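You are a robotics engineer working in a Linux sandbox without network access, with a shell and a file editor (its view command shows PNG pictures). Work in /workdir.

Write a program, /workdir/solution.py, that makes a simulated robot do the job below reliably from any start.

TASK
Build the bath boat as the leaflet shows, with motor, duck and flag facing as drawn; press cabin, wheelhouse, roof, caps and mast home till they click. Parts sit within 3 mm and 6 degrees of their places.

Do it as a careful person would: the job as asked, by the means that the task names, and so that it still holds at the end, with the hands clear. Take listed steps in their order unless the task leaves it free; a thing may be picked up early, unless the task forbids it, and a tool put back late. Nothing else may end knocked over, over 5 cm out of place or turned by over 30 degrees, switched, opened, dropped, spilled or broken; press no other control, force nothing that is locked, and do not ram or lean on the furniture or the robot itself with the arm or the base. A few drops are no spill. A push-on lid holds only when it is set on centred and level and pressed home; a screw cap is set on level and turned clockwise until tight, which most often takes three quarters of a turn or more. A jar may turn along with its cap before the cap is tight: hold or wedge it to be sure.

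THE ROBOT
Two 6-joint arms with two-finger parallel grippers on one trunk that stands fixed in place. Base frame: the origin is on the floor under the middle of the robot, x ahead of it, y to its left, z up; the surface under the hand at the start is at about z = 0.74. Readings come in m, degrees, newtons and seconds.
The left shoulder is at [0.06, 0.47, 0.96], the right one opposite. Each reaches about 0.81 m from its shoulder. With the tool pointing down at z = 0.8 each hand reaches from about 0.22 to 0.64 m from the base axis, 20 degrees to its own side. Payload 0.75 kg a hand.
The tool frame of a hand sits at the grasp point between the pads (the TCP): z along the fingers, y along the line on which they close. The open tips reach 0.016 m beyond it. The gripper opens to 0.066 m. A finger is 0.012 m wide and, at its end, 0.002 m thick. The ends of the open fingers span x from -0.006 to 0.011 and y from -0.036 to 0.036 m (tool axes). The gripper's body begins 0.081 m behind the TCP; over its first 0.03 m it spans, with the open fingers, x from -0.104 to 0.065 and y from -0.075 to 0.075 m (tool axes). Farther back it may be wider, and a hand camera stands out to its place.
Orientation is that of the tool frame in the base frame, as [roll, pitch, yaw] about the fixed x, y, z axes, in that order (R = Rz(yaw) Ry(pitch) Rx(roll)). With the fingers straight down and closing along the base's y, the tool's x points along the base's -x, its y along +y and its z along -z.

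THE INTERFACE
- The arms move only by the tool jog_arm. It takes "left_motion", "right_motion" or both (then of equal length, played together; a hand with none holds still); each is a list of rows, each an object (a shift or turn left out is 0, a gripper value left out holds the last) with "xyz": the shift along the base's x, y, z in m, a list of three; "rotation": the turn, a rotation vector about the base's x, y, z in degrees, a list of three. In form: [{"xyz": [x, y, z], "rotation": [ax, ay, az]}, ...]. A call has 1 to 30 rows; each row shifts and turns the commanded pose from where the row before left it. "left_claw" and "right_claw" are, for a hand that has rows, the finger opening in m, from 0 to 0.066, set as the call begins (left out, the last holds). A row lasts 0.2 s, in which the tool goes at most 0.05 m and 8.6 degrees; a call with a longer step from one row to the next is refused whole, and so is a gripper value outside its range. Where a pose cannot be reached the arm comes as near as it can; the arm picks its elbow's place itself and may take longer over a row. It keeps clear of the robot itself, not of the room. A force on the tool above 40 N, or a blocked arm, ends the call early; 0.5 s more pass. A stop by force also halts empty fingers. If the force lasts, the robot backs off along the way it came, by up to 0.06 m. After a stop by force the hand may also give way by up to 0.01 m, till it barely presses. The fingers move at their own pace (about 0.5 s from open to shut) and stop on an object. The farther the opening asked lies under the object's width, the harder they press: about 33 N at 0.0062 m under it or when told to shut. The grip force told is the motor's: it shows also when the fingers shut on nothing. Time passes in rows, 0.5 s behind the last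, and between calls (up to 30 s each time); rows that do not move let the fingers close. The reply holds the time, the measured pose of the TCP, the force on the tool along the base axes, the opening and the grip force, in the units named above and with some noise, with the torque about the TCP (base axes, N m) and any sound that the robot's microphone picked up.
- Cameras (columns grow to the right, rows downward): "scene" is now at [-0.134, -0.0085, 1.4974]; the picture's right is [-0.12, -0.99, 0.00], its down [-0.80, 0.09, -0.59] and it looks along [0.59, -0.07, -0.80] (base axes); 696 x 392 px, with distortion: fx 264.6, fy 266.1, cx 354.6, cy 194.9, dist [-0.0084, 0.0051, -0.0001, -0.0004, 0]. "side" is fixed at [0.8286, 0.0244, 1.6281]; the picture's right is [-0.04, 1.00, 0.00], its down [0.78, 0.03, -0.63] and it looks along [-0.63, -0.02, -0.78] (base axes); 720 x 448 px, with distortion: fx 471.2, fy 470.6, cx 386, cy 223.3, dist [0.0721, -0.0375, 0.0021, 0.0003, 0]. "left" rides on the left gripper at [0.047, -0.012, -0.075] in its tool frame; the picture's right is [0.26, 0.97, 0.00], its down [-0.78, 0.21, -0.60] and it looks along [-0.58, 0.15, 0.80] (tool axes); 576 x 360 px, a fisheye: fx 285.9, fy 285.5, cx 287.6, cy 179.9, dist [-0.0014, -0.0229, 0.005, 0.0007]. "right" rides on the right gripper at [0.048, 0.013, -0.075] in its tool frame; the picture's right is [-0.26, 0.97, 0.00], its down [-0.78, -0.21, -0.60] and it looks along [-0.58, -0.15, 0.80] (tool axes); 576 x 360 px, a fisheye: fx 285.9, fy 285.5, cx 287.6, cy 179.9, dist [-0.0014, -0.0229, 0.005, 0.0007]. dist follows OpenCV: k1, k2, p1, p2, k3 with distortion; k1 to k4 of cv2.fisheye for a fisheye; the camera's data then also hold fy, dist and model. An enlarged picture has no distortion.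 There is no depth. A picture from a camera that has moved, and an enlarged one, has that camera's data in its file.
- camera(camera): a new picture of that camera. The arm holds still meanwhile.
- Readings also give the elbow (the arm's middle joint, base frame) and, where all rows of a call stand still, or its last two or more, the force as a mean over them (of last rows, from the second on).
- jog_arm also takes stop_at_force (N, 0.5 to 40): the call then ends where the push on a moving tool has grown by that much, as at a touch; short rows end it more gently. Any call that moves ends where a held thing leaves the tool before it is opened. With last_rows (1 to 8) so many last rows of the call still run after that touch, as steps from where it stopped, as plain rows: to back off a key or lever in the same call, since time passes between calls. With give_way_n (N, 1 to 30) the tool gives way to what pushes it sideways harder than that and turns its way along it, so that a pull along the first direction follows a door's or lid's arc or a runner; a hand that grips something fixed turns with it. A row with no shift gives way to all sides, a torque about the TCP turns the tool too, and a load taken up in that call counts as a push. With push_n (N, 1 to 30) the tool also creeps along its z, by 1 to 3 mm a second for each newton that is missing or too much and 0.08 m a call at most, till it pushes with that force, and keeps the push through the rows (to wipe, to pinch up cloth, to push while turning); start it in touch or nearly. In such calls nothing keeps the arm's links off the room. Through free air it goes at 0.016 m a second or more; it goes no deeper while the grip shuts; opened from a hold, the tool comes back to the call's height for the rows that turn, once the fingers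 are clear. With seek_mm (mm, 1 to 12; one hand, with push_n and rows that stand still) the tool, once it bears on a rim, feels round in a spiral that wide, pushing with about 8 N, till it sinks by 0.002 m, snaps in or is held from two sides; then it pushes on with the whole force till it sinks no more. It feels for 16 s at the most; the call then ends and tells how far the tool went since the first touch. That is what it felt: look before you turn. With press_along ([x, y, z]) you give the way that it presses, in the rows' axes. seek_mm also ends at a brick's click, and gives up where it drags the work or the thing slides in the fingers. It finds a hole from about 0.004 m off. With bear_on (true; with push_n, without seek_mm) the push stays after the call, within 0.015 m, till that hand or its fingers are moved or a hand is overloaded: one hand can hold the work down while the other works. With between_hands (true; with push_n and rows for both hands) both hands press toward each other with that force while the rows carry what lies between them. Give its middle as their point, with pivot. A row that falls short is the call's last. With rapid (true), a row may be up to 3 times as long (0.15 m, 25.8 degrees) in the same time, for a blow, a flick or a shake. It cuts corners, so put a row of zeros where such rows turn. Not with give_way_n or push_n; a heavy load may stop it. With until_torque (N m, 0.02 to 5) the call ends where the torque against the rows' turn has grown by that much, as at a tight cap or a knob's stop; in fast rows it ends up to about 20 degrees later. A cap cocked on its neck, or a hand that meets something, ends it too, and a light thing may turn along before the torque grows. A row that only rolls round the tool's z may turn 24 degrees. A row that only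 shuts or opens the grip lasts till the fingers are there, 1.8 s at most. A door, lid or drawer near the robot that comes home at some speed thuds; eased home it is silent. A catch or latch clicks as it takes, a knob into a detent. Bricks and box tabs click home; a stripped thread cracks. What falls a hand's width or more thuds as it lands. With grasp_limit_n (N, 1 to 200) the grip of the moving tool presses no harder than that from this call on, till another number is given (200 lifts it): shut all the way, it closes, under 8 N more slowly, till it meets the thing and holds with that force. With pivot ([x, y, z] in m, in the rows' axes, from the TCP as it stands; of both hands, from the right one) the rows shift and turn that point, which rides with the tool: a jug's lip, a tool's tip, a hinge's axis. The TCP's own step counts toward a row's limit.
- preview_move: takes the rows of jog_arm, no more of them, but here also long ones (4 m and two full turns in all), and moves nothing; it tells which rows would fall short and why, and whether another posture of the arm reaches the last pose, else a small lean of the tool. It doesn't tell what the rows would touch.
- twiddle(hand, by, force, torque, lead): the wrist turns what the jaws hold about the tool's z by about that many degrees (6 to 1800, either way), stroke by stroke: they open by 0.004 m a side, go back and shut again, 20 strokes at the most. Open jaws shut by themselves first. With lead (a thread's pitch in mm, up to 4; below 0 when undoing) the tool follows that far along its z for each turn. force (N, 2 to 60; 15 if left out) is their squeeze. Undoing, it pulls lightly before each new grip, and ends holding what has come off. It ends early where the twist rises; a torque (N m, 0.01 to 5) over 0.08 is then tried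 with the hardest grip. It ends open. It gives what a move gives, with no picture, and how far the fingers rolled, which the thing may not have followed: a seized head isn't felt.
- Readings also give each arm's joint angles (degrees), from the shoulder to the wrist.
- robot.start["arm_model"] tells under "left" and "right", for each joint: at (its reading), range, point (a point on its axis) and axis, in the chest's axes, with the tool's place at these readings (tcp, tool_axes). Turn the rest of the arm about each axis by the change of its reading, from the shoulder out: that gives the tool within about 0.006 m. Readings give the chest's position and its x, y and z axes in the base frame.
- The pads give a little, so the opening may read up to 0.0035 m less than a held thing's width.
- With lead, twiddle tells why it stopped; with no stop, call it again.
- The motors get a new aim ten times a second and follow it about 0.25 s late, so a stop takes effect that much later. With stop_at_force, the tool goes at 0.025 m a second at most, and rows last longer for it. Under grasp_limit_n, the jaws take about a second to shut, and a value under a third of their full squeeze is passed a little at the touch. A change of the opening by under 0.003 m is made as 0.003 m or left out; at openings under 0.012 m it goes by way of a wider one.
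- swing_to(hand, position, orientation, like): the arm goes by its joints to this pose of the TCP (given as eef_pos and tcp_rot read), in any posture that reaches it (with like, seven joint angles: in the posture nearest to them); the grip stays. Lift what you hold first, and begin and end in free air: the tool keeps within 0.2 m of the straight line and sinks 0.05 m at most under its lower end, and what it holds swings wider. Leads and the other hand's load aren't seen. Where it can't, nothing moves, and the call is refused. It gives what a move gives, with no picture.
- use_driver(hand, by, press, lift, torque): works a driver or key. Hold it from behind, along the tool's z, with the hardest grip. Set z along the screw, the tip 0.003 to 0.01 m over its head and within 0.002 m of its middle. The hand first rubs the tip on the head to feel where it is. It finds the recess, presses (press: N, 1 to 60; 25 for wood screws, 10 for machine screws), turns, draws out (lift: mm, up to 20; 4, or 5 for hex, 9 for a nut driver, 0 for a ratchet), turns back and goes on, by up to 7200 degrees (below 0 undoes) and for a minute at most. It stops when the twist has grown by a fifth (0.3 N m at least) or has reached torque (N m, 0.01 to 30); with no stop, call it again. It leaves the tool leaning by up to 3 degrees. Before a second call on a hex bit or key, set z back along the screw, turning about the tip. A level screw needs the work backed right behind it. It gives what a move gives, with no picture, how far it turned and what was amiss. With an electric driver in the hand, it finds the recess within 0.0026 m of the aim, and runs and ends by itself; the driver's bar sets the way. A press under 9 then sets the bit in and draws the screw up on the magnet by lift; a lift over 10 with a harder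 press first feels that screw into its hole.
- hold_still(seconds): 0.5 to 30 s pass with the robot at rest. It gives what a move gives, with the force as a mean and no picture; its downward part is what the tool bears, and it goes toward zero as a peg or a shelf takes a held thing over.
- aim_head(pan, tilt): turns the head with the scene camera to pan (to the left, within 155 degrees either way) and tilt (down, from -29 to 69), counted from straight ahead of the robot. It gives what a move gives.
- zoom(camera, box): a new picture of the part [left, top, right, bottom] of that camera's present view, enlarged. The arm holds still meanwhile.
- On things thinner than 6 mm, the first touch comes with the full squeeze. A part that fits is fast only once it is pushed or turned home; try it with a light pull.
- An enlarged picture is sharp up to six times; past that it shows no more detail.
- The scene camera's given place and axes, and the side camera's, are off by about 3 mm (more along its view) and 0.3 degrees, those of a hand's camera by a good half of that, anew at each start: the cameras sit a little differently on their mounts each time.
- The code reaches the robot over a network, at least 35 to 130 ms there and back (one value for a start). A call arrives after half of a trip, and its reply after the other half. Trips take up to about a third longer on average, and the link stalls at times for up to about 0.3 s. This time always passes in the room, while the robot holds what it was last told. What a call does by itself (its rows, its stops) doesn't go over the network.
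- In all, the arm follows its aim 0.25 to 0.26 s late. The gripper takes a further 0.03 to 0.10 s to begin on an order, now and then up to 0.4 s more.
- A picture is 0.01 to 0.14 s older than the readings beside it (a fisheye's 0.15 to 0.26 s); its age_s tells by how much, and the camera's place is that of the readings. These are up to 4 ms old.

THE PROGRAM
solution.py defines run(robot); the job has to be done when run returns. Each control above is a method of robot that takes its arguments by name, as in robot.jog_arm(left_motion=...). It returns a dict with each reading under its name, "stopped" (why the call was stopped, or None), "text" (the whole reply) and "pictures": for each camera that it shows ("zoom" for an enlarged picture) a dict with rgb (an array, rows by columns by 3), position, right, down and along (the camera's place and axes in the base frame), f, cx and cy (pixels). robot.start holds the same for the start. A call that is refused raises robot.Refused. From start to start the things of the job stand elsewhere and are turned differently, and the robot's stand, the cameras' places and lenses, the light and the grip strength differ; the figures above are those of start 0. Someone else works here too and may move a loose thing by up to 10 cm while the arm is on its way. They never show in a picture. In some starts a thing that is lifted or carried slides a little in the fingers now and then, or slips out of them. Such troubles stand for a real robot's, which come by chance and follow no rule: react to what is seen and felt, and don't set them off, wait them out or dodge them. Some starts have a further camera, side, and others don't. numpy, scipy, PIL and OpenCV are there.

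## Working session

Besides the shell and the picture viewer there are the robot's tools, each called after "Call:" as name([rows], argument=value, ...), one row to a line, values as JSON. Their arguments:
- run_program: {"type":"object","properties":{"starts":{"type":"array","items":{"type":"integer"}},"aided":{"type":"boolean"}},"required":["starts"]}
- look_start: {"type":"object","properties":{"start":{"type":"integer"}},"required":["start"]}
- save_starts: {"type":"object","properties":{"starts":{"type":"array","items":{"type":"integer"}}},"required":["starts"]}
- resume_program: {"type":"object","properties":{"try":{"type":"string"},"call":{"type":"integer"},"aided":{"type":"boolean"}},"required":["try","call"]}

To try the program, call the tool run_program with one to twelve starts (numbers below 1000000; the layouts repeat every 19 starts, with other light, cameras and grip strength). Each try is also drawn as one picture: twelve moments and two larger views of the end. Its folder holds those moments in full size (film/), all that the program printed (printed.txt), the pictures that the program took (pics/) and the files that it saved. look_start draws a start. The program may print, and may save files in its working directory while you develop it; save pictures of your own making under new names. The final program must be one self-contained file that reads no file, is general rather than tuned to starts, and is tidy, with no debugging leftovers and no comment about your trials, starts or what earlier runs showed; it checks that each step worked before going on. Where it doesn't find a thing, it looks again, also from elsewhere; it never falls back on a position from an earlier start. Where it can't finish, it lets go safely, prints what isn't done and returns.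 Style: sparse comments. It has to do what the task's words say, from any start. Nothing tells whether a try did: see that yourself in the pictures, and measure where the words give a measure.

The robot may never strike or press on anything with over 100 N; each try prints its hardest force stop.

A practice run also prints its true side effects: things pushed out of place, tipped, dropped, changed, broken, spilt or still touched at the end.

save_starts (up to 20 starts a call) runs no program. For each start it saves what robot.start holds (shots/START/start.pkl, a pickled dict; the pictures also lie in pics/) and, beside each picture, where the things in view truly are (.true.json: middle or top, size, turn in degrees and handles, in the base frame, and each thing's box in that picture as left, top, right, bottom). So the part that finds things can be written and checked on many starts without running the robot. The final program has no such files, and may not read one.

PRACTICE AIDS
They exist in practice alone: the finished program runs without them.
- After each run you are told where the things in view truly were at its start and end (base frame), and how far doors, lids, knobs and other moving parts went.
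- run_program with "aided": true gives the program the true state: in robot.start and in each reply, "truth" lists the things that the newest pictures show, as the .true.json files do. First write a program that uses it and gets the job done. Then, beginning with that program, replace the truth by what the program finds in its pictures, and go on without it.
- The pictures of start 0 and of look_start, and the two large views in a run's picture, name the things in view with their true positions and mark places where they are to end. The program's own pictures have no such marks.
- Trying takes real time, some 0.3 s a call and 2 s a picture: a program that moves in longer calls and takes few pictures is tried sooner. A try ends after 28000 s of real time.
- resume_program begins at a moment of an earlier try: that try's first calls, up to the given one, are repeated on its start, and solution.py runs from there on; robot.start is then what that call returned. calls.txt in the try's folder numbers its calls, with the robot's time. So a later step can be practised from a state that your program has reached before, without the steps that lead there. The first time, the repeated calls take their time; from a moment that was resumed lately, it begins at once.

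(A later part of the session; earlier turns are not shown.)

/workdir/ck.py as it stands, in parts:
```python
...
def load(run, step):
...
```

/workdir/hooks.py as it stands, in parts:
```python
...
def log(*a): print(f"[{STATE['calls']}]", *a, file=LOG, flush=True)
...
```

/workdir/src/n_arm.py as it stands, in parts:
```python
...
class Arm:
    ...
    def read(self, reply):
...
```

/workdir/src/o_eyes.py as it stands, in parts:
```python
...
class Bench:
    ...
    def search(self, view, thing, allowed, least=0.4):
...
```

View /tmp/m.png

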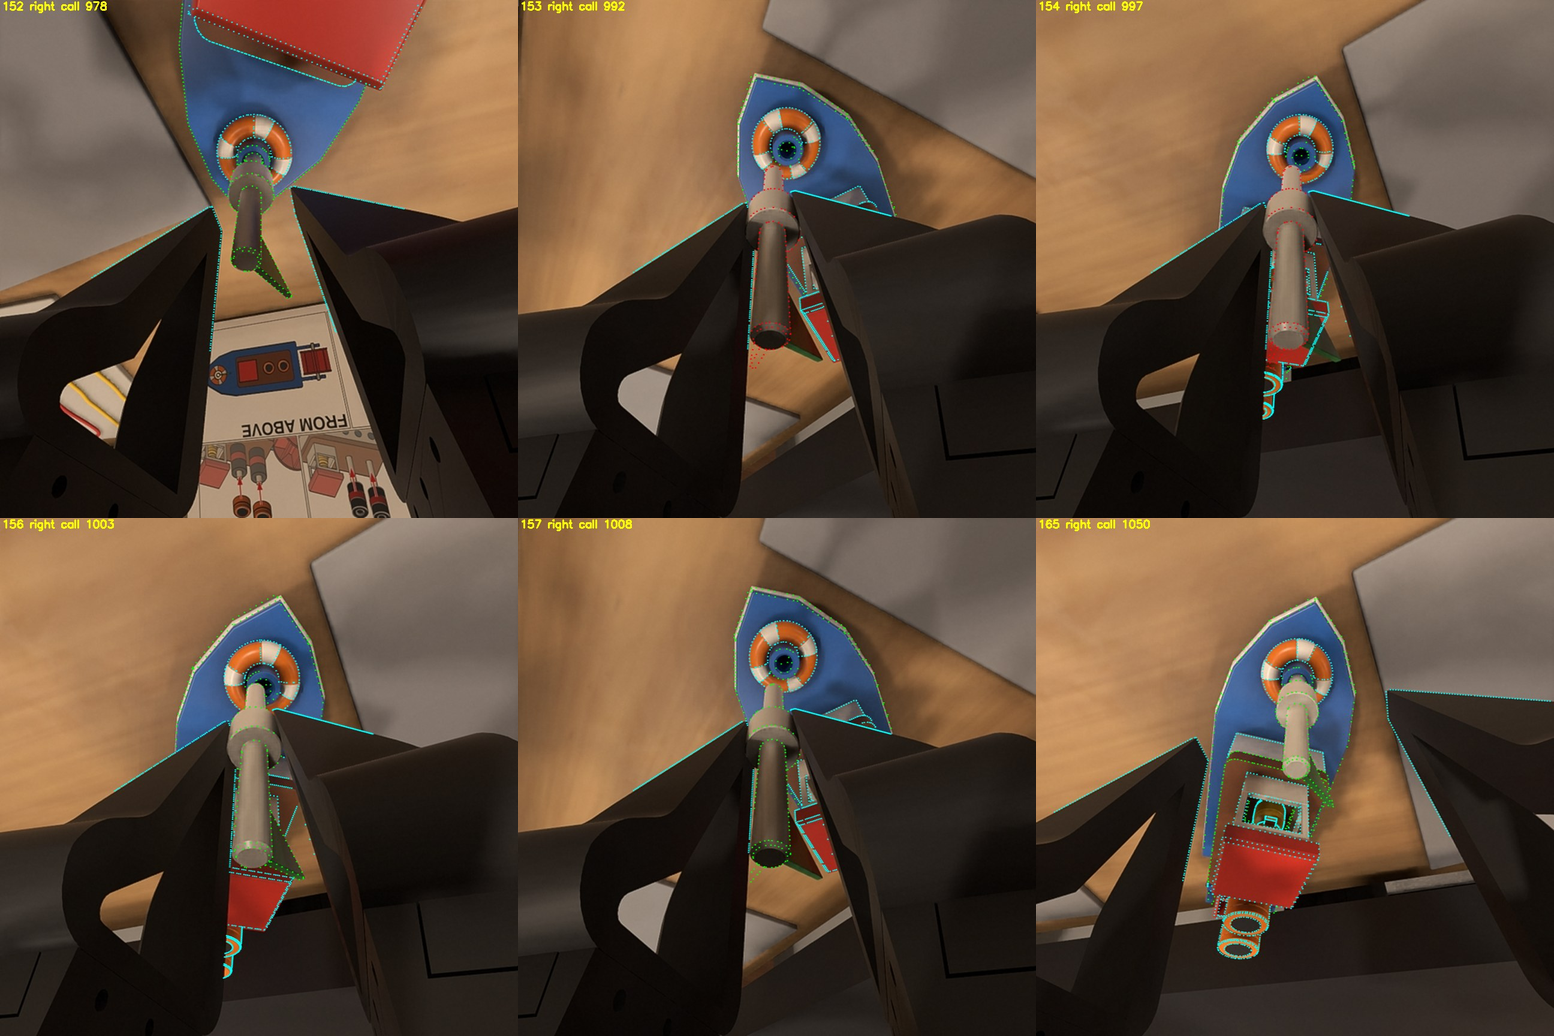

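```bash
cd /workdir && cat > twins.py <<'E'
import glob,sys,re,pickle,numpy as np
for run in sorted(sum((glob.glob(f'runs/{r}_start*') for r in sys.argv[1:]),[])):
    L=open(run+'/log.txt').read().split('\n');n=0
    for i,l in enumerate(L):
        m=re.search(r'LOOK (\d+)',l)
        if m:n=int(m[1])
        m=re.search(r'turn_to (.*?) \[.*?\] \[(.*?)\]',l)
        if m and run[-2:]!='53':
            d=pickle.load(open(f'{run}/look{n:03d}.pkl','rb'))
            held=d['held'] is not None and d['things'][d['held']][0]==m[1]
            if not held and '-a' not in sys.argv: continue
            res=next((x for x in L[i:i+25] if f'= {m[1]} at' in x),'')
            print(run[-11:],n,m[1],'held'*held,[round(float(x)) for x in m[2].split(',')],re.sub(r'.*(ok|BAD) +(e\S+ p\S+).*',r'\1 \2',L[i-1]),'->',re.sub(r'.*(ok|BAD) +(e\S+ p\S+).*',r'\1 \2',L[i+1]),re.sub(r'.* (yaw \S+ tilt \S+).* true \[.*\]',r'\1 true',res))
E
python twins.py 019 020 029 | cut -c1-160; awk -F'[][]' '$2>=398 && $2<=445' runs/029_start54/log.txt | grep -v "miss\|fit " | cut -c1-260
```

```text
019_start28 28 motor held [-2, -1, -180] ok e0.57 p2.3 -> ok e0.62 p2.4 yaw -117.6 tilt 1.0 true -119.0 0
020_start37 74 duck held [0, 0, -15] ok e0.56 p1.6 -> ok e0.63 p1.7 yaw 103.1 tilt 1.9 true 105.0 2
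029_start54 129 mast held [0, 0, -41] ok e0.39 p-0.4 -> BAD e0.34 p-0.2 yaw -43.9 tilt 0.6 true -2.0 1
029_start54 132 mast held [0, 1, 44] ok e0.40 p-0.1 -> ok e0.45 p-0.0 yaw 39.3 tilt 0.9 true 40.0 2
[398]   l go p[0.3398, -0.0335, 0.8358] off [-0.7, 1.1, 4.3] [0.1, 0.2, -0.0] F [0, -1, 2] w16.0 T q 0+00--
[399]   l go p[0.3396, -0.033, 0.8357] off [-0.9, 1.7, 5.5] [0.4, 0.2, 0.0] F [-7, 11, 1] w16.0 T q 0+++--
[400]   l go p[0.3397, -0.0331, 0.8356] off [-0.9, 1.6, 7.9] [0.2, 0.1, 0.1] F [-3, 5, 4] w16.0 T q 0+0+-0
[401]   shake 0.0015 [1.0, -2.0, 5.0] h 7.7 ([-2.2, 3.7, 7.7], [-0.9, -0.3, -0.1]) 
[402]   l go p[0.3394, -0.0335, 0.8356] off [-1.1, 0.9, 5.4] [0.5, 0.3, 0.2] F [6, -11, 7] w16.0 T q +++--+
[403]   shake 0.003 [-2.0, 4.0, 1.0] h 6.0 ([-6.1, 6.6, 6.0], [-1.3, -0.8, 0.4]) 
[404]   l go p[0.3394, -0.0335, 0.8348] off [-1.0, 0.7, 4.6] [0.3, 0.2, -0.0] F [-2, 4, 1] w16.0 T q +++0--
[405]   l go p[0.3421, -0.0363, 0.8577] off [0.5, -0.0, 9.7] [-0.2, -0.2, 0.2] F [-11, 20, -1] w16.0  q ++0+--
[406]   l go p[0.3402, -0.0336, 0.8454] off [-0.8, 1.6, 3.4] [0.4, 0.3, -0.2] F [2, -4, 4] w16.0  q +++--+
[406]   LOOK 60 l ['duck', 'hull', 'deck']
[407]     find_again hull True
[407]     = hull at [0.323, -0.0391, 0.7631] yaw -3.2 tilt 0.0 sd [0.3, 0.3, 0.4] [0.1, 0.1, 0.2] true [0.322, -0.037, 0.763] -3.0 0
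[407]     = deck at [0.3147, -0.0389, 0.8076] yaw -5.6 tilt 0.5 sd [0.3, 0.3, 0.4] [0.2, 0.2, 0.3] true [0.314, -0.038, 0.807] -5.0 0
[407]     = duck at [0.3463, -0.0311, 0.8417] yaw -1.8 tilt 0.9 sd [0.3, 0.3, 0.6] [0.6, 0.6, 0.9] true [0.346, -0.03, 0.841] -3.0 1
[407]     in hand [1.7, 0.4, -1.4] [-0.6, 2.3, -0.2] offset [-3.2, 11.2, 17.5] tilt 1.1
[408]   l go p[0.3433, -0.0428, 0.8385] off [-0.5, 0.9, 0.1] [1.0, 0.2, 0.4] F [-11, 21, -1] w16.0  q +++--+
[409]   l go p[0.342, -0.0441, 0.8402] off [-1.9, -0.4, 2.6] [0.4, 0.2, -0.3] F [-3, 5, 0] w16.0  q +++--+
[410]   l go p[0.3435, -0.0443, 0.8445] off [-0.4, -0.7, 6.8] [-0.1, 0.3, -0.2] F [3, -6, 3] w16.0  q ++++--
[411]   l go p[0.3444, -0.0443, 0.846] off [0.6, -1.0, 8.2] [-0.3, -0.0, -0.0] F [0, -1, 3] w16.0  q ++++--
[412]   l go p[0.3442, -0.0422, 0.8282] off [0.3, 1.2, -2.2] [0.8, 0.3, 0.0] F [8, -14, 0] w16.0 T q 00++-+
[412]   ENGAGED aside [-0.  -0.9  0. ]
[412]   DRAG [-0.0, 1.1, 0.1]
[412]   RELEASE at 0.1
[413]   l grip 26.6 -> 27.0 F [-5, 8, -1] 0.1
[414]   l go p[0.3474, -0.0468, 0.8711] off [2.7, -4.0, 29.4] [-1.7, -1.0, 0.1] F [-2, 2, 2] w27.0  q 0-+---
[415]    TEXT None ['left hand out of reach, approached as far as the arm can: row 1 (row 1: joint 2 at its end (1 is at the shoulder); short by 0.034 m and 2.0 degrees)']
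[415] TROUBLE out of reach
[416]   l go p[0.3475, -0.0469, 0.8713] off [-0.0, -0.1, -0.0] [-0.0, -0.0, 0.0] F [-1, 2, 2] w27.0  q [-60, 68, 12, -1, 102, 112]
[417]   l go p[0.3468, -0.0464, 0.8726] off [-0.7, 0.5, -4.2] [0.3, 0.4, -0.0] F [-1, 1, 0] w27.0  q 00-++-
[418]   l go p[0.3463, -0.0455, 0.8732] off [-1.1, 1.3, -16.2] [1.2, 0.8, 0.0] F [0, -1, -4] w27.0  q 00-++-
[419]    TEXT None ['left hand out of reach, approached as far as the arm can: row 4 (row 4: the arm is stretched; short by 0.011 m and 0.0 degrees)']
[419] TROUBLE out of reach
[420]   l go p[0.3394, -0.034, 0.9351] off [-0.3, 0.4, 0.4] [0.1, 0.0, -0.0] F [2, -3, -4] w27.0  q [-60, 61, 13, -1, 108, 112]
[421]   l go p[0.3384, -0.0323, 0.9504] off [-1.0, 1.6, 9.7] [-0.3, -0.1, 0.5] F [0, 0, -3] w27.0  q 0+-++0
[422]   l go p[0.3387, -0.0343, 0.957] off [-0.6, -0.3, 2.1] [-0.3, 0.0, -0.1] F [0, 0, -2] w27.0  q 0+-+++
[423]    TEXT None ['left hand out of reach, approached as far as the arm can: row 3 (row 3: the arm is stretched; short by 0.028 m and 0.0 degrees)']
[423] TROUBLE out of reach
[424]   l go p[0.3359, -0.0321, 0.9784] off [-0.3, 0.2, 0.6] [0.0, 0.0, -0.0] F [2, -2, -5] w27.0  q [-60, 57, 12, -2, 109, 112]
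[425]   l go p[0.3346, -0.0324, 0.9823] off [-1.2, -0.3, -1.6] [0.1, 0.4, -0.1] F [1, -2, -5] w27.0  q 00-++-
[426]   l go p[0.3352, -0.032, 0.9973] off [-0.6, 0.1, 0.4] [0.0, 0.2, 0.1] F [1, -1, -5] w27.0  q 0+-++-
[427]    TEXT None ['left hand out of reach, approached as far as the arm can: row 2 (row 2: the arm is stretched; short by 0.012 m and 0.0 degrees)']
[427] TROUBLE out of reach
[428]   l go p[0.3336, -0.0299, 1.0223] off [0.1, 0.1, 0.8] [-0.1, -0.1, -0.0] F [1, -2, -5] w27.0  q [-60, 53, 12, -2, 110, 112]
[429]   l go p[0.3334, -0.0298, 1.03] off [-0.1, 0.1, 2.2] [-0.2, -0.1, -0.0] F [1, -2, -5] w27.0  q 00-0+-
[430]   l go p[0.3336, -0.0302, 1.0442] off [0.0, -0.3, 3.2] [-0.5, -0.2, 0.3] F [1, -2, -4] w27.0  q 0+-0+-
[431]    TEXT None ['left hand out of reach, approached as far as the arm can: row 3 (row 3: the arm is stretched; short by 0.024 m and 0.0 degrees)']
[431] TROUBLE out of reach
[432]   l go p[0.3298, -0.0231, 1.0767] off [0.0, 0.1, 0.1] [0.0, 0.0, -0.0] F [1, -2, -4] w27.0  q [-60, 48, 11, -2, 110, 111]
[433]   l go p[0.3291, -0.0216, 1.0823] off [-0.7, 1.5, 0.3] [0.3, 0.3, 0.3] F [1, -2, -4] w27.0  q 0+-++-
[434]   l go p[0.3281, -0.0202, 1.1085] off [-1.6, 2.6, 13.1] [-1.2, -0.7, -0.1] F [1, -1, -1] w27.0  q 0+--++
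[435]    TEXT stopped in row 27 (left hand): the arm was blocked; the commanded pose is now the measured one ['stops so far: 1', 'stopped in row 27 (left hand): the arm was blocked; the commanded pose is now the measured one']
[435] TROUBLE stopped in row 27 (left hand): the arm was blocked; the commanded pose is now the measured one
[436]    TEXT None ['stops so far: 1']
[436]   l go p[0.4887, 0.4395, 1.2642] off [3.4, -0.4, -3.9] [0.3, 0.6, -0.0] F [-4, 1, -9] w27.0  q [-11, 29, 5, 20, 126, 11]
[437]    TEXT None ['stops so far: 1']
[437]   l go p[0.4887, 0.4399, 1.268] off [-0.0, 0.3, 0.4] [0.0, -0.2, 0.1] F [2, 0, 6] w27.0  q 00---0
[438]    TEXT None ['stops so far: 1']
[438]   l go p[0.4909, 0.4385, 1.2781] off [2.2, -1.2, -4.8] [-0.2, 0.7, 0.0] F [4, -1, 0] w27.0  q 0-+---
[439]    TEXT stopped in row 12 (left hand): the arm was blocked; the commanded pose is now the measured one ['stops so far: 2', 'stopped in row 12 (left hand): the arm was blocked; the commanded pose is now the measured one']
[439] TROUBLE stopped in row 12 (left hand): the arm was blocked; the commanded pose is now the measured one
[440]    TEXT None ['stops so far: 2']
[440]   l go p[0.4747, 0.4434, 1.2847] off [0.1, -0.0, -0.2] [-0.0, 0.0, 0.0] F [-4, 1, -8] w27.0  q [-11, 26, 4, 19, 126, 12]
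[441]    TEXT None ['stops so far: 2']
[441]   l go p[0.4792, 0.4419, 1.2827] off [4.6, -1.6, -5.0] [0.1, 0.7, -0.3] F [-1, 0, -7] w27.0  q 00-0-+
[442]    TEXT None ['stops so far: 2']
[442]   l go p[0.472, 0.4439, 1.3046] off [-2.6, 0.4, 1.2] [-0.0, 0.0, 0.5] F [3, 0, -1] w27.0  q --+---
[443]    TEXT None ['stops so far: 2']
[443]   l go p[0.2443, 0.462, 1.1849] off [-5.7, 2.0, 4.9] [0.4, -1.2, 0.4] F [6, -1, 8] w27.0  q [-3, -28, 92, 2, 116, -1]
[444]    TEXT None ['stops so far: 2']
[444]   l go p[0.2458, 0.4609, 1.0798] off [-4.2, 0.9, -0.2] [0.1, -0.2, 0.2] F [7, 0, 5] w27.0  q [-3, -33, 116, 1, 97, -1]
```

```bash
cd /workdir && cat > snd.py <<'E'
import pickle,sys,numpy as np
np.set_printoptions(precision=2,suppress=True,linewidth=200,floatmode='fixed')
S=pickle.load(open(f'runs/{sys.argv[1]}/sends.pkl','rb'))
for s in S:
    if int(sys.argv[2])<=s['call']<=int(sys.argv[3]) and len(s['orders']):
        d=np.degrees;w=s['want']
        print(s['call'],'q0',d(s['pre'][1][1:3]),'want',w and d(w[0][1:3]),'order',d(s['orders'][-1][1:3]),'got',d(s['q'][1:3]),'sag',d(s['pre'][2]),'T'*bool(w and w[1]),s['force'].round())
E
python snd.py 029_start54 385 418; grep -n "PLAN duck" runs/029_start54/log.txt; cat src/k_kin.py
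```

```text
385 q0 [56.98 40.31] want [56.98 41.58] order [54.63 46.00] got [56.95 40.61] sag [-0.09 -3.68  4.00  0.31 -4.00  0.11] T [ 2.00 -3.00  5.00]
386 q0 [56.95 40.61] want [56.95 42.13] order [54.60 46.55] got [56.55 41.42] sag [-0.09 -3.68  4.00  0.31 -4.00  0.11] T [  8.00 -14.00  11.00]
387 q0 [56.55 41.42] want None order [54.60 46.55] got [55.99 42.49] sag [-0.09 -3.68  4.00  0.31 -4.00  0.11]  [ 3.00 -4.00  7.00]
388 q0 [55.99 42.49] want [56.51 42.49] order [54.16 46.55] got [56.14 42.20] sag [-0.09 -3.68  4.00  0.31 -4.00  0.11] T [-6.00 10.00  1.00]
389 q0 [56.14 42.20] want None order [54.16 46.55] got [56.02 42.42] sag [-0.09 -3.68  4.00  0.31 -4.00  0.11]  [ 3.00 -4.00  4.00]
390 q0 [56.02 42.42] want [56.54 42.42] order [54.19 46.55] got [56.00 42.44] sag [-0.09 -3.68  4.00  0.31 -4.00  0.11] T [-4.00  5.00  1.00]
391 q0 [56.00 42.44] want [56.00 40.03] order [53.65 43.61] got [56.26 38.63] sag [-0.09 -3.68  4.00  0.31 -4.00  0.11]  [-10.00  17.00  -2.00]
392 q0 [56.26 38.63] want [56.26 40.72] order [53.65 45.14] got [56.13 40.41] sag [-0.03 -3.81  4.00  0.31 -4.00  0.16]  [  6.00 -11.00   2.00]
394 q0 [55.61 41.42] want [56.25 41.42] order [53.77 45.14] got [56.07 40.71] sag [-0.03 -3.81  4.00  0.44 -4.00  0.16]  [ 1.00 -2.00  1.00]
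395 q0 [56.07 40.71] want [56.07 41.97] order [53.74 46.39] got [56.17 41.30] sag [-0.03 -3.65  4.00  0.41 -4.00  0.09]  [ 4.00 -7.00  2.00]
396 q0 [56.17 41.30] want [56.17 41.80] order [53.74 46.22] got [56.11 41.93] sag [-0.03 -3.65  4.00  0.54 -4.00 -0.05]  [-3.00  5.00  0.00]
397 q0 [56.11 41.93] want [56.11 41.93] order [53.74 46.22] got [56.06 42.26] sag [-0.03 -3.65  3.89  0.58 -4.00 -0.00]  [-6.00 11.00 -1.00]
398 q0 [56.06 42.26] want [56.51 42.26] order [54.18 46.22] got [56.07 42.31] sag [-0.03 -3.65  3.72  0.44 -4.00 -0.00] T [ 0.00 -1.00  2.00]
399 q0 [56.07 42.31] want [56.62 42.31] order [54.29 46.22] got [56.12 42.23] sag [-0.03 -3.65  3.72  0.44 -4.00 -0.00] T [-7.00 11.00  1.00]
400 q0 [56.12 42.23] want [56.90 42.23] order [54.58 46.22] got [56.06 42.37] sag [-0.03 -3.65  3.72  0.44 -4.00 -0.00] T [-3.00  5.00  4.00]
401 q0 [56.06 42.37] want None order [54.58 46.22] got [56.16 42.13] sag [-0.03 -3.65  3.72  0.44 -4.00 -0.00]  [ 1.00 -2.00  5.00]
402 q0 [56.16 42.13] want [56.16 43.18] order [53.84 47.31] got [56.09 42.31] sag [-0.03 -3.65  3.72  0.44 -4.00 -0.00] T [  6.00 -11.00   7.00]
403 q0 [56.09 42.31] want None order [53.84 47.31] got [55.49 43.77] sag [-0.03 -3.65  3.72  0.44 -4.00 -0.00]  [-2.00  4.00  1.00]
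404 q0 [55.49 43.77] want [55.87 43.77] order [53.54 47.31] got [55.62 43.36] sag [-0.03 -3.65  3.72  0.44 -4.00 -0.00] T [-2.00  4.00  1.00]
405 q0 [55.62 43.36] want [56.36 39.39] order [54.03 42.68] got [55.78 38.65] sag [-0.03 -3.65  3.72  0.44 -4.00 -0.00]  [-11.00  20.00  -1.00]
406 q0 [55.78 38.65] want [56.15 40.93] order [54.32 45.35] got [55.91 40.77] sag [-0.03 -3.16  4.00  0.36 -4.00  0.15]  [ 2.00 -4.00  4.00]
408 q0 [55.48 41.62] want [60.86 32.44] order [59.25 36.02] got [62.12 29.96] sag [-0.03 -2.95  4.00  0.40 -4.00 -0.04]  [-11.00  21.00  -1.00]
409 q0 [62.12 29.96] want [62.20 29.96] order [59.55 34.38] got [62.69 28.52] sag [-0.03 -4.00  4.00  0.11 -4.00  0.43]  [-3.00  5.00 -0.00]
410 q0 [62.69 28.52] want [62.93 28.52] order [60.28 32.94] got [63.34 26.41] sag [ 0.14 -4.00  4.00  0.08 -4.00  0.40]  [ 3.00 -6.00  3.00]
411 q0 [63.34 26.41] want [63.99 26.41] order [61.34 30.83] got [64.23 24.36] sag [ 0.11 -4.00  4.00  0.23 -4.00  0.25]  [ 0.00 -1.00  3.00]
412 q0 [64.23 24.36] want [64.23 27.33] order [61.34 31.75] got [65.69 24.88] sag [ 0.11 -4.00  4.00  0.36 -4.00  0.22] T [  8.00 -14.00   0.00]
414 q0 [65.79 23.64] want [65.79 22.11] order [61.34 25.69] got [67.88 12.21] sag [ 0.11 -4.00  4.00  0.25 -4.00  0.26]  [-2.00  2.00  2.00]
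416 q0 [67.85 12.24] want [67.85 12.24] order [67.85 12.24] got [67.87 12.20] sag [0.00 0.00 0.00 0.00 0.00 0.00]  [-1.00  2.00  2.00]
417 q0 [67.87 12.20] want [67.87 11.12] order [67.85 10.70] got [67.87 11.96] sag [0.00 0.00 0.00 0.00 0.00 0.00]  [-1.00  1.00  0.00]
418 q0 [67.87 11.96] want [67.87  8.63] order [67.85  7.50] got [67.90 11.76] sag [ 0.00  0.00 -0.71  0.00  0.32 -0.01]  [ 0.00 -1.00 -4.00]
762:[312] PLAN duck left final True cost 1.3 lean 1->0 w17 goal [0.342, -0.029, 0.81]  t 0
1065:[461] PLAN duck right final True cost 1.1 lean 0->1 w17 goal [0.349, -0.041, 0.811]  t 0


# ---------------------------------------------------------------- the arms' geometry

class Kinematics:
    """Closed-form model of one arm: waist, shoulder, elbow and a three-axis wrist."""

    def __init__(self, model, chest):
        used = [0, 1, 3, 4, 5, 6]
        points = np.array(model["point"])[used]
        self.shoulder = points[1] + np.round(chest, 3)
        side = float(np.sign(model["axis"][0][2]))
        self.signs = np.array([side, 1, 1, side, 1, side])
        limits = np.radians(np.array(model["range"])[used]) * self.signs[:, None]
        self.low, self.high = limits.min(1), limits.max(1)
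        upper = points[2] - points[1]
        self.upper = norm(upper)
        out = rz(side * model["at"][0] * DEG) @ EX
        self.crook = math.atan2(upper @ out, upper[2]) - model["at"][1] * DEG
        self.fore = norm(points[4] - points[2])
        self.hand = norm(np.array(model["tcp"]) - points[4])

    def chain(self, q):
        R0 = rz(q[0])
        R2 = R0 @ ry(q[1] + q[2])
        R3 = R2 @ rz(q[3])
        R = R3 @ ry(q[4]) @ rz(q[5])
        elbow = self.shoulder + self.upper * (R0 @ ry(q[1] + self.crook))[:, 2]
        wrist = elbow + self.fore * R2[:, 2]
        axes = np.array([EZ, R0[:, 1], R0[:, 1], R2[:, 2], R3[:, 1], R[:, 2]])
        points = np.array([self.shoulder, self.shoulder, elbow, wrist, wrist, wrist])
        return pose(wrist + self.hand * R[:, 2], R), axes, points

    def forward(self, q):
        return self.chain(q)[0]

    def jacobian(self, q):
        T, axes, points = self.chain(q)
        return np.vstack([np.cross(axes, T[:3, 3] - points).T, axes.T])

    def solve(self, T):
        """Joint angles for any number of tool poses; out of reach, the elbow is straight."""
        x, y, z = np.moveaxis(T[..., :3, 3] - self.hand * T[..., :3, 2] - self.shoulder, -1, 0)
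        c = np.clip((x * x + y * y + z * z - self.upper ** 2 - self.fore ** 2) / (2 * self.upper * self.fore), -1, 1)
        waist, bend = np.arctan2(y, x), np.arccos(c)
        lean = np.arctan2(np.hypot(x, y), z) - np.arctan2(self.fore * np.sin(bend), self.upper + self.fore * c)
        cw, sw, cp, sp = np.cos(waist), np.sin(waist), np.cos(lean + bend), np.sin(lean + bend)
        forearm = np.stack([cw * cp, sw * cp, -sp, -sw, cw, 0 * c, cw * sp, sw * sp, cp], -1)
        W = forearm.reshape(*c.shape, 3, 3) @ T[..., :3, :3]
        return np.stack([waist, lean - self.crook, bend + self.crook, np.arctan2(W[..., 1, 2], W[..., 0, 2]),
                         np.arccos(W[..., 2, 2].clip(-1, 1)), np.arctan2(W[..., 2, 1], -W[..., 2, 0])], -1)

    def nearest(self, T, near):
        return near + wrap(self.solve(T) - near)
```

```bash
cd /workdir && ls && wc -l src/*.py && cat src/n_arm.py
```

```text
an1.py
an2.py
an3.py
an4.py
an5.py
arm1.pkl
arm1.py
armfit.py
bias.py
calib0.py
calib1.py
ck.py
col0.py
col1.py
ctl.py
ctl2.py
ctl3.py
ctl4.py
ctl5.py
ctl6.py
ctl7.py
det1.py
dev.py
ds.py
duck.py
ed.py
eng.py
exp
fingfit.py
fitall.py
fmask.py
fr.py
fr2.py
hooks.py
hooks_names.py
hull0.pkl
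hullmove.py
inhand.py
jolt.py
jumps.py
kin0.py
lg.sh
lk.py
mc.log
mc.pkl
mc.py
mk.sh
mont.py
moved.py
ov.py
par.json
parfit.py
parts0.pkl
pics
pk.py
pl.py
plan1.py
plot.py
refine.py
rev.py
runs
seats.py
shots
showtrue.py
sm.py
snd.py
sol_020.py
sol_029.py
solution.py
src
src_v1
src_v2
src_v3
src_v4
start0
t.py
tri.py
truthlib.py
twins.py
why2.py
why3.py
   103 src/a_math.py
   109 src/b_shape.py
    59 src/c_colour.py
   270 src/c_parts.py
   204 src/d_view.py
   112 src/e_fit.py
   146 src/f_find.py
    54 src/k_kin.py
   138 src/l_belief.py
   258 src/m_plan.py
   214 src/n_arm.py
   384 src/o_eyes.py
   486 src/p_job.py
  2537 total


# ---------------------------------------------------------------- moving an arm

DOWN = np.diag([-1.0, 1, -1])
WIDE = 0.066
PLAY = np.array([0.12, 0.4, 0.42, 0.1, 0.2, 0.14]) * DEG
PLAY_PER_REACH = np.array([0, 1.6, 0, 0, 0, 0]) * DEG
STIFFNESS = np.array([120, 240, 240, 80, 80, 30])
STILL = {"xyz": [0, 0, 0]}


class Trouble(Exception):
    pass


class Finger:
    def __init__(self, arm, side):
        self.arm, self.side, self.jacobian = arm, side, arm.tool.jacobian

    @property
    def body(self):
        return FINGERS[self.side], self.arm.tool.T @ pose(self.side * self.arm.width / 2 * EY)


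class Arm:
    """Drives one arm by its joints, allowing for their sag and for the play that friction gives them."""

    def __init__(self, robot, belief, name):
        start = robot.start
        self.robot, self.name, self.side = robot, name, 1 if name == "left" else -1
        self.kin = Kinematics(start["arm_model"][name], start["chest position"])
        self.tool = Tool(belief, self.kin)
        self.fingers = [Finger(self, side) for side in (1, -1)]
        self.housing = housing_points(self.side)
        self.held, self.parked, self.clicked, self.landed = None, False, False, False
        self.read(start)
        self.take_stock()
        self.mount = inv(self.reading) @ camera_pose(start["pictures"][name])
        self.camera = Frame(belief, self.mount, doubts(2.5, 2.5, 0.25, 0.25), self.tool)

    def read(self, reply):
        told = {key.split("_", 1)[1]: value for key, value in reply.items() if key.startswith(self.name + "_")}
        self.reading = pose(told["eef_pos"], Rotation.from_euler("xyz", told["tcp_rot"], degrees=True).as_matrix())
        self.width, self.force = told["width"], np.array(told.get("mean force", told["contact_force"]))
        for sound in re.findall(r"\b(snap|click|pop)\b", reply["text"]):
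            self.clicked = sound != "pop"
        self.stopped = reply.get("stopped") or ("out of reach" if "out of reach" in reply["text"] else None)
        self.match(self.reading, np.radians(np.delete(told["joint angles"], 2)) * self.kin.signs)

    def match(self, T, q):
        """Sharpens the rounded joint readings by the tool's read pose."""
        weights = 1 / np.repeat([0.05 * MM, 0.05 * DEG], 3)
        for _ in range(2):
            J = weights[:, None] * self.kin.jacobian(q)
            q = q + np.linalg.solve(J.T @ J + np.eye(6) / (0.5 * DEG) ** 2, J.T @ (weights * gap(self.kin.forward(q), T)))
        self.tool.read(q)

    def take_stock(self):
        self.command, self.order = self.reading, self.tool.q
        self.sag = np.zeros(6)

    def photo(self):
        picture = self.robot.zoom(camera=self.name, box=[108, 0, 468, 360])["pictures"]["zoom"]
        self.match(camera_pose(picture) @ inv(self.mount), self.tool.q)
        return View(picture, self.camera.T)

    def send(self, orders, **options):
        rows = []
        for order in orders:
            T = self.kin.forward(order)
            step = gap(self.command, T)
            n = int(max(norm(step[:3]) / 0.048, norm(step[3:]) / (8.4 * DEG))) + 1
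            rows += [{"xyz": (step[:3] / n).tolist(), "rotation": np.degrees(step[3:] / n).tolist()}] * n
            self.command, self.order = T, order
        rows += [STILL] * (2 if rows else 3)
        for first in range(0, len(rows), 30):
            try:
                self.read(self.robot.jog_arm(**{self.name + "_motion": rows[first:first + 30]}, **options))
            except self.robot.Refused as refusal:
                self.stopped = str(refusal)
            if self.stopped:
                self.take_stock()
                raise Trouble(self.stopped)

    def grip(self, width):
        self.send([], **{self.name + "_claw": float(np.clip(width, 0, WIDE))})

    def play(self, q):
        """How far each joint trails its order; the shoulder's friction grows with its load."""
        return PLAY + PLAY_PER_REACH * norm((self.kin.chain(q)[2][4] - self.kin.shoulder)[:2])

    @property
    def taken(self):
        """How much of each joint's play is taken up, from -1 to 1."""
        return np.clip((self.order - self.tool.q - self.sag) / self.play(self.tool.q), -1, 1)

    def follow(self, path, pace=0.04, touching=False):
        """Moves through these joint readings, and learns from where it ends unless it has landed on something."""
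        path = np.array([self.tool.q, *path])
        poses = [self.kin.forward(q) for q in path]
        steps = np.array([gap(a, b) for a, b in zip(poses, poses[1:])])
        lengths = np.maximum(np.linalg.norm(steps[:, :3], axis=1) / pace,
                             np.linalg.norm(steps[:, 3:], axis=1) / (8 * DEG)) + 1e-9
        rows = np.arange(int(lengths.sum() + 2.6))
        speeds = np.minimum(np.minimum(rows, rows[::-1]) + 0.5, 2.0)
        marks = np.cumsum(speeds) / speeds.sum() * lengths.sum()
        track = np.column_stack([np.interp(marks, np.r_[0, np.cumsum(lengths)], column) for column in path.T])
        taken, orders = self.taken, []
        for last, q in zip([path[0], *track], track):
            before, taken = taken, np.where(np.abs(q - last) > 1e-8, np.sign(q - last), taken)
            if not orders and np.abs(taken - before).max() > 0.5:
                orders.append(last + self.sag + taken * self.play(last))
            orders.append(q + self.sag + taken * self.play(q))
        self.parked = False
        self.send(orders)
        self.landed = self.reading[2, 3] > poses[-1][2, 3] + 0.001 and (touching or self.force[2] > 14)
        if not self.landed:
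            driven, over = np.ptp(path, axis=0) > 0, self.tool.q - path[-1]
            trust = np.where(driven, 0.85, 0.5 * (over * taken > 0.2 * DEG))
            sag = self.order - self.tool.q - np.sign(taken) * self.play(self.tool.q)
            self.sag = np.clip(self.sag + trust * (sag - self.sag), -4 * DEG, 4 * DEG)

    def press(self, force):
        """Shifts the command so that the motors bear straight down with so many newtons."""
        T, axes, points = self.kin.chain(self.tool.q)
        torque = np.cross(axes, T[:3, 3] - points)[:, 2] * (self.force[2] - force)
        torque += 0.5 * np.cross(axes, points[4] - points)[:, :2] @ self.force[:2]
        self.send([self.order + share * torque / STIFFNESS for share in (0.4, 0.75, 1)])

    def shake(self, point, radius):
        """Circles a point of the tool with the waist and the wrist, while shoulder and elbow keep pushing."""
        light = np.array([0.7, 0, 0, 1, 1, 0])
        J = self.miss(self.tool.T, point, self.tool.q)[1][:3] * light
        ways = light[:, None] * np.linalg.pinv(J, 0.15)[:, :2]
        turns = np.arange(17) * math.pi / 4
        swings = radius * (np.minimum(np.minimum(turns, turns[::-1]) / 2, 1) * [np.cos(turns), np.sin(turns)]).T @ ways.T
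        centre = np.where(light > 0, self.tool.q + self.sag, self.order)
        self.send([*(centre + swings[1:] + np.sign(np.diff(swings, axis=0)) * PLAY), centre])

    def miss(self, goal, point, q):
        """How far a point of the tool is from where it should be, and how the joints change that."""
        T = self.tool.at(q)
        here = apply(T, point)
        J = lever(here - T[:3, 3]) @ block_diag(*[self.tool.parent.T[:3, :3]] * 2) @ self.kin.jacobian(q + self.tool.offsets)
        return np.r_[apply(goal, point) - here, gap(T, goal)[3:]], J

    def steer(self, goal, point=np.zeros(3), pace=0.008, touching=False, slack=(0.35, 0.7, 0.7)):
        """A short move toward a true pose; joints that would have to turn back for little gain stay still."""
        weights = 1 / np.array([slack[0] * MM] * 2 + [slack[1] * MM] + [slack[2] * DEG] * 3)
        q = want = self.tool.q
        for _ in range(5):
            error, J = self.miss(goal, point, want)
            J = weights[:, None] * J
            want = want + np.linalg.solve(J.T @ J + np.eye(6) / (6 * DEG) ** 2, J.T @ (weights * error))
        options, taken = [], self.taken
        for used in map(np.array, itertools.product((True, False), repeat=6)):
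            A, change = J[:, used], np.zeros(6)
            change[used] = (want - q)[used] + np.linalg.solve(
                A.T @ A + np.eye(used.sum()) / DEG ** 2, A.T @ J[:, ~used] @ (want - q)[~used])
            unsure = (0.015 * DEG + 0.15 * self.play(q) * np.abs(np.sign(change) - taken)) * used
            options.append((norm(J @ (q + change - want)) ** 2 + norm(J * unsure) ** 2, change))
        change = min(options, key=lambda option: option[0])[1]
        if change.any():
            self.follow([q + change], pace, touching)
        return change.any()

    def reach(self, goal, point=np.zeros(3), slack=(0.35, 1.5, 0.7), tries=4):
        for _ in range(tries):
            error = self.miss(goal, point, self.tool.q)[0]
            if (norm(error[:2]) < 1.3 * slack[0] * MM and abs(error[2]) < 1.3 * slack[1] * MM
                    and norm(error[3:]) < 1.5 * slack[2] * DEG) or not self.steer(goal, point, slack=slack) or self.landed:
                break

    def outward(self, T):
        return unit((T[:3, 3] - self.kin.shoulder) * [1, 1, 0])

    def points(self, width=None):
        half = (self.width if width is None else width) / 2
        P = [P + out * half for P, out in (TIPS, SHANKS)] + [self.housing]
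        return np.vstack(P + ([apply(self.held.local, surface(self.held.shape, 6))] if self.held else []))

    def column(self, T, height, pull, near):
        """Joint readings from a pose straight up to a height, drawn in by pull or as the reach demands."""
        path = []
        rise = max(0.0, height - T[2, 3])
        for up in np.linspace(0, rise, int(rise / 0.02) + 2):
            arm = T[:3, 3] + up * EZ - self.kin.hand * T[:3, 2] - self.kin.shoulder
            limit = max(0.97 * (self.kin.upper + self.kin.fore), norm(arm - up * EZ))
            inward = max(norm(arm[:2]) - math.sqrt(limit ** 2 - arm[2] ** 2), min(pull, max(0, up - 0.03)))
            goal = inv(self.tool.parent.T) @ shifted(T, up * EZ - inward * unit(arm * [1, 1, 0]))
            near = self.kin.nearest(goal, near + self.tool.offsets) - self.tool.offsets
            path.append(near)
        return path

    def route(self, goal, relief, margin, descent):
        """Up, across and down to a pose, no higher than the things on the way demand."""
        start, points, routes = self.tool.T, self.points(), []
        lowest = min(max(start[2, 3], goal[2, 3] + descent), min(start[2, 3], goal[2, 3]) + 0.1)
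        for height, pull in itertools.product(lowest + np.arange(0, 0.25, 0.02), (0, 0.06)):
            up = self.column(start, height, pull, self.tool.q)
            down = self.column(goal, height, pull, self.tool.joints_for(goal))[::-1]
            across = np.linspace(up[-1], down[0], int(np.abs(down[0] - up[-1]) @ [30, 30, 20, 10, 10, 5]) + 2)
            P = placed(np.array([self.tool.at(q) for q in across]), points)
            fair, tight = (c.min() for c in relief.clearance(P, 15 + margin, 7))
            routes.append((min(tight, 0.02) - 0.001 * len(routes) ** 0.5, [up, across, down]))
            if fair > (14 + margin) * MM:
                return routes[-1][1]
        return max(routes, key=lambda route: route[0])[1]

    def fly(self, goal, relief, margin, descent=0.0):
        for leg in self.route(goal, relief, margin, descent):
            if np.abs(leg[-1] - leg[0]).max() > 0.3 * DEG:
                self.follow(leg[1:])
```

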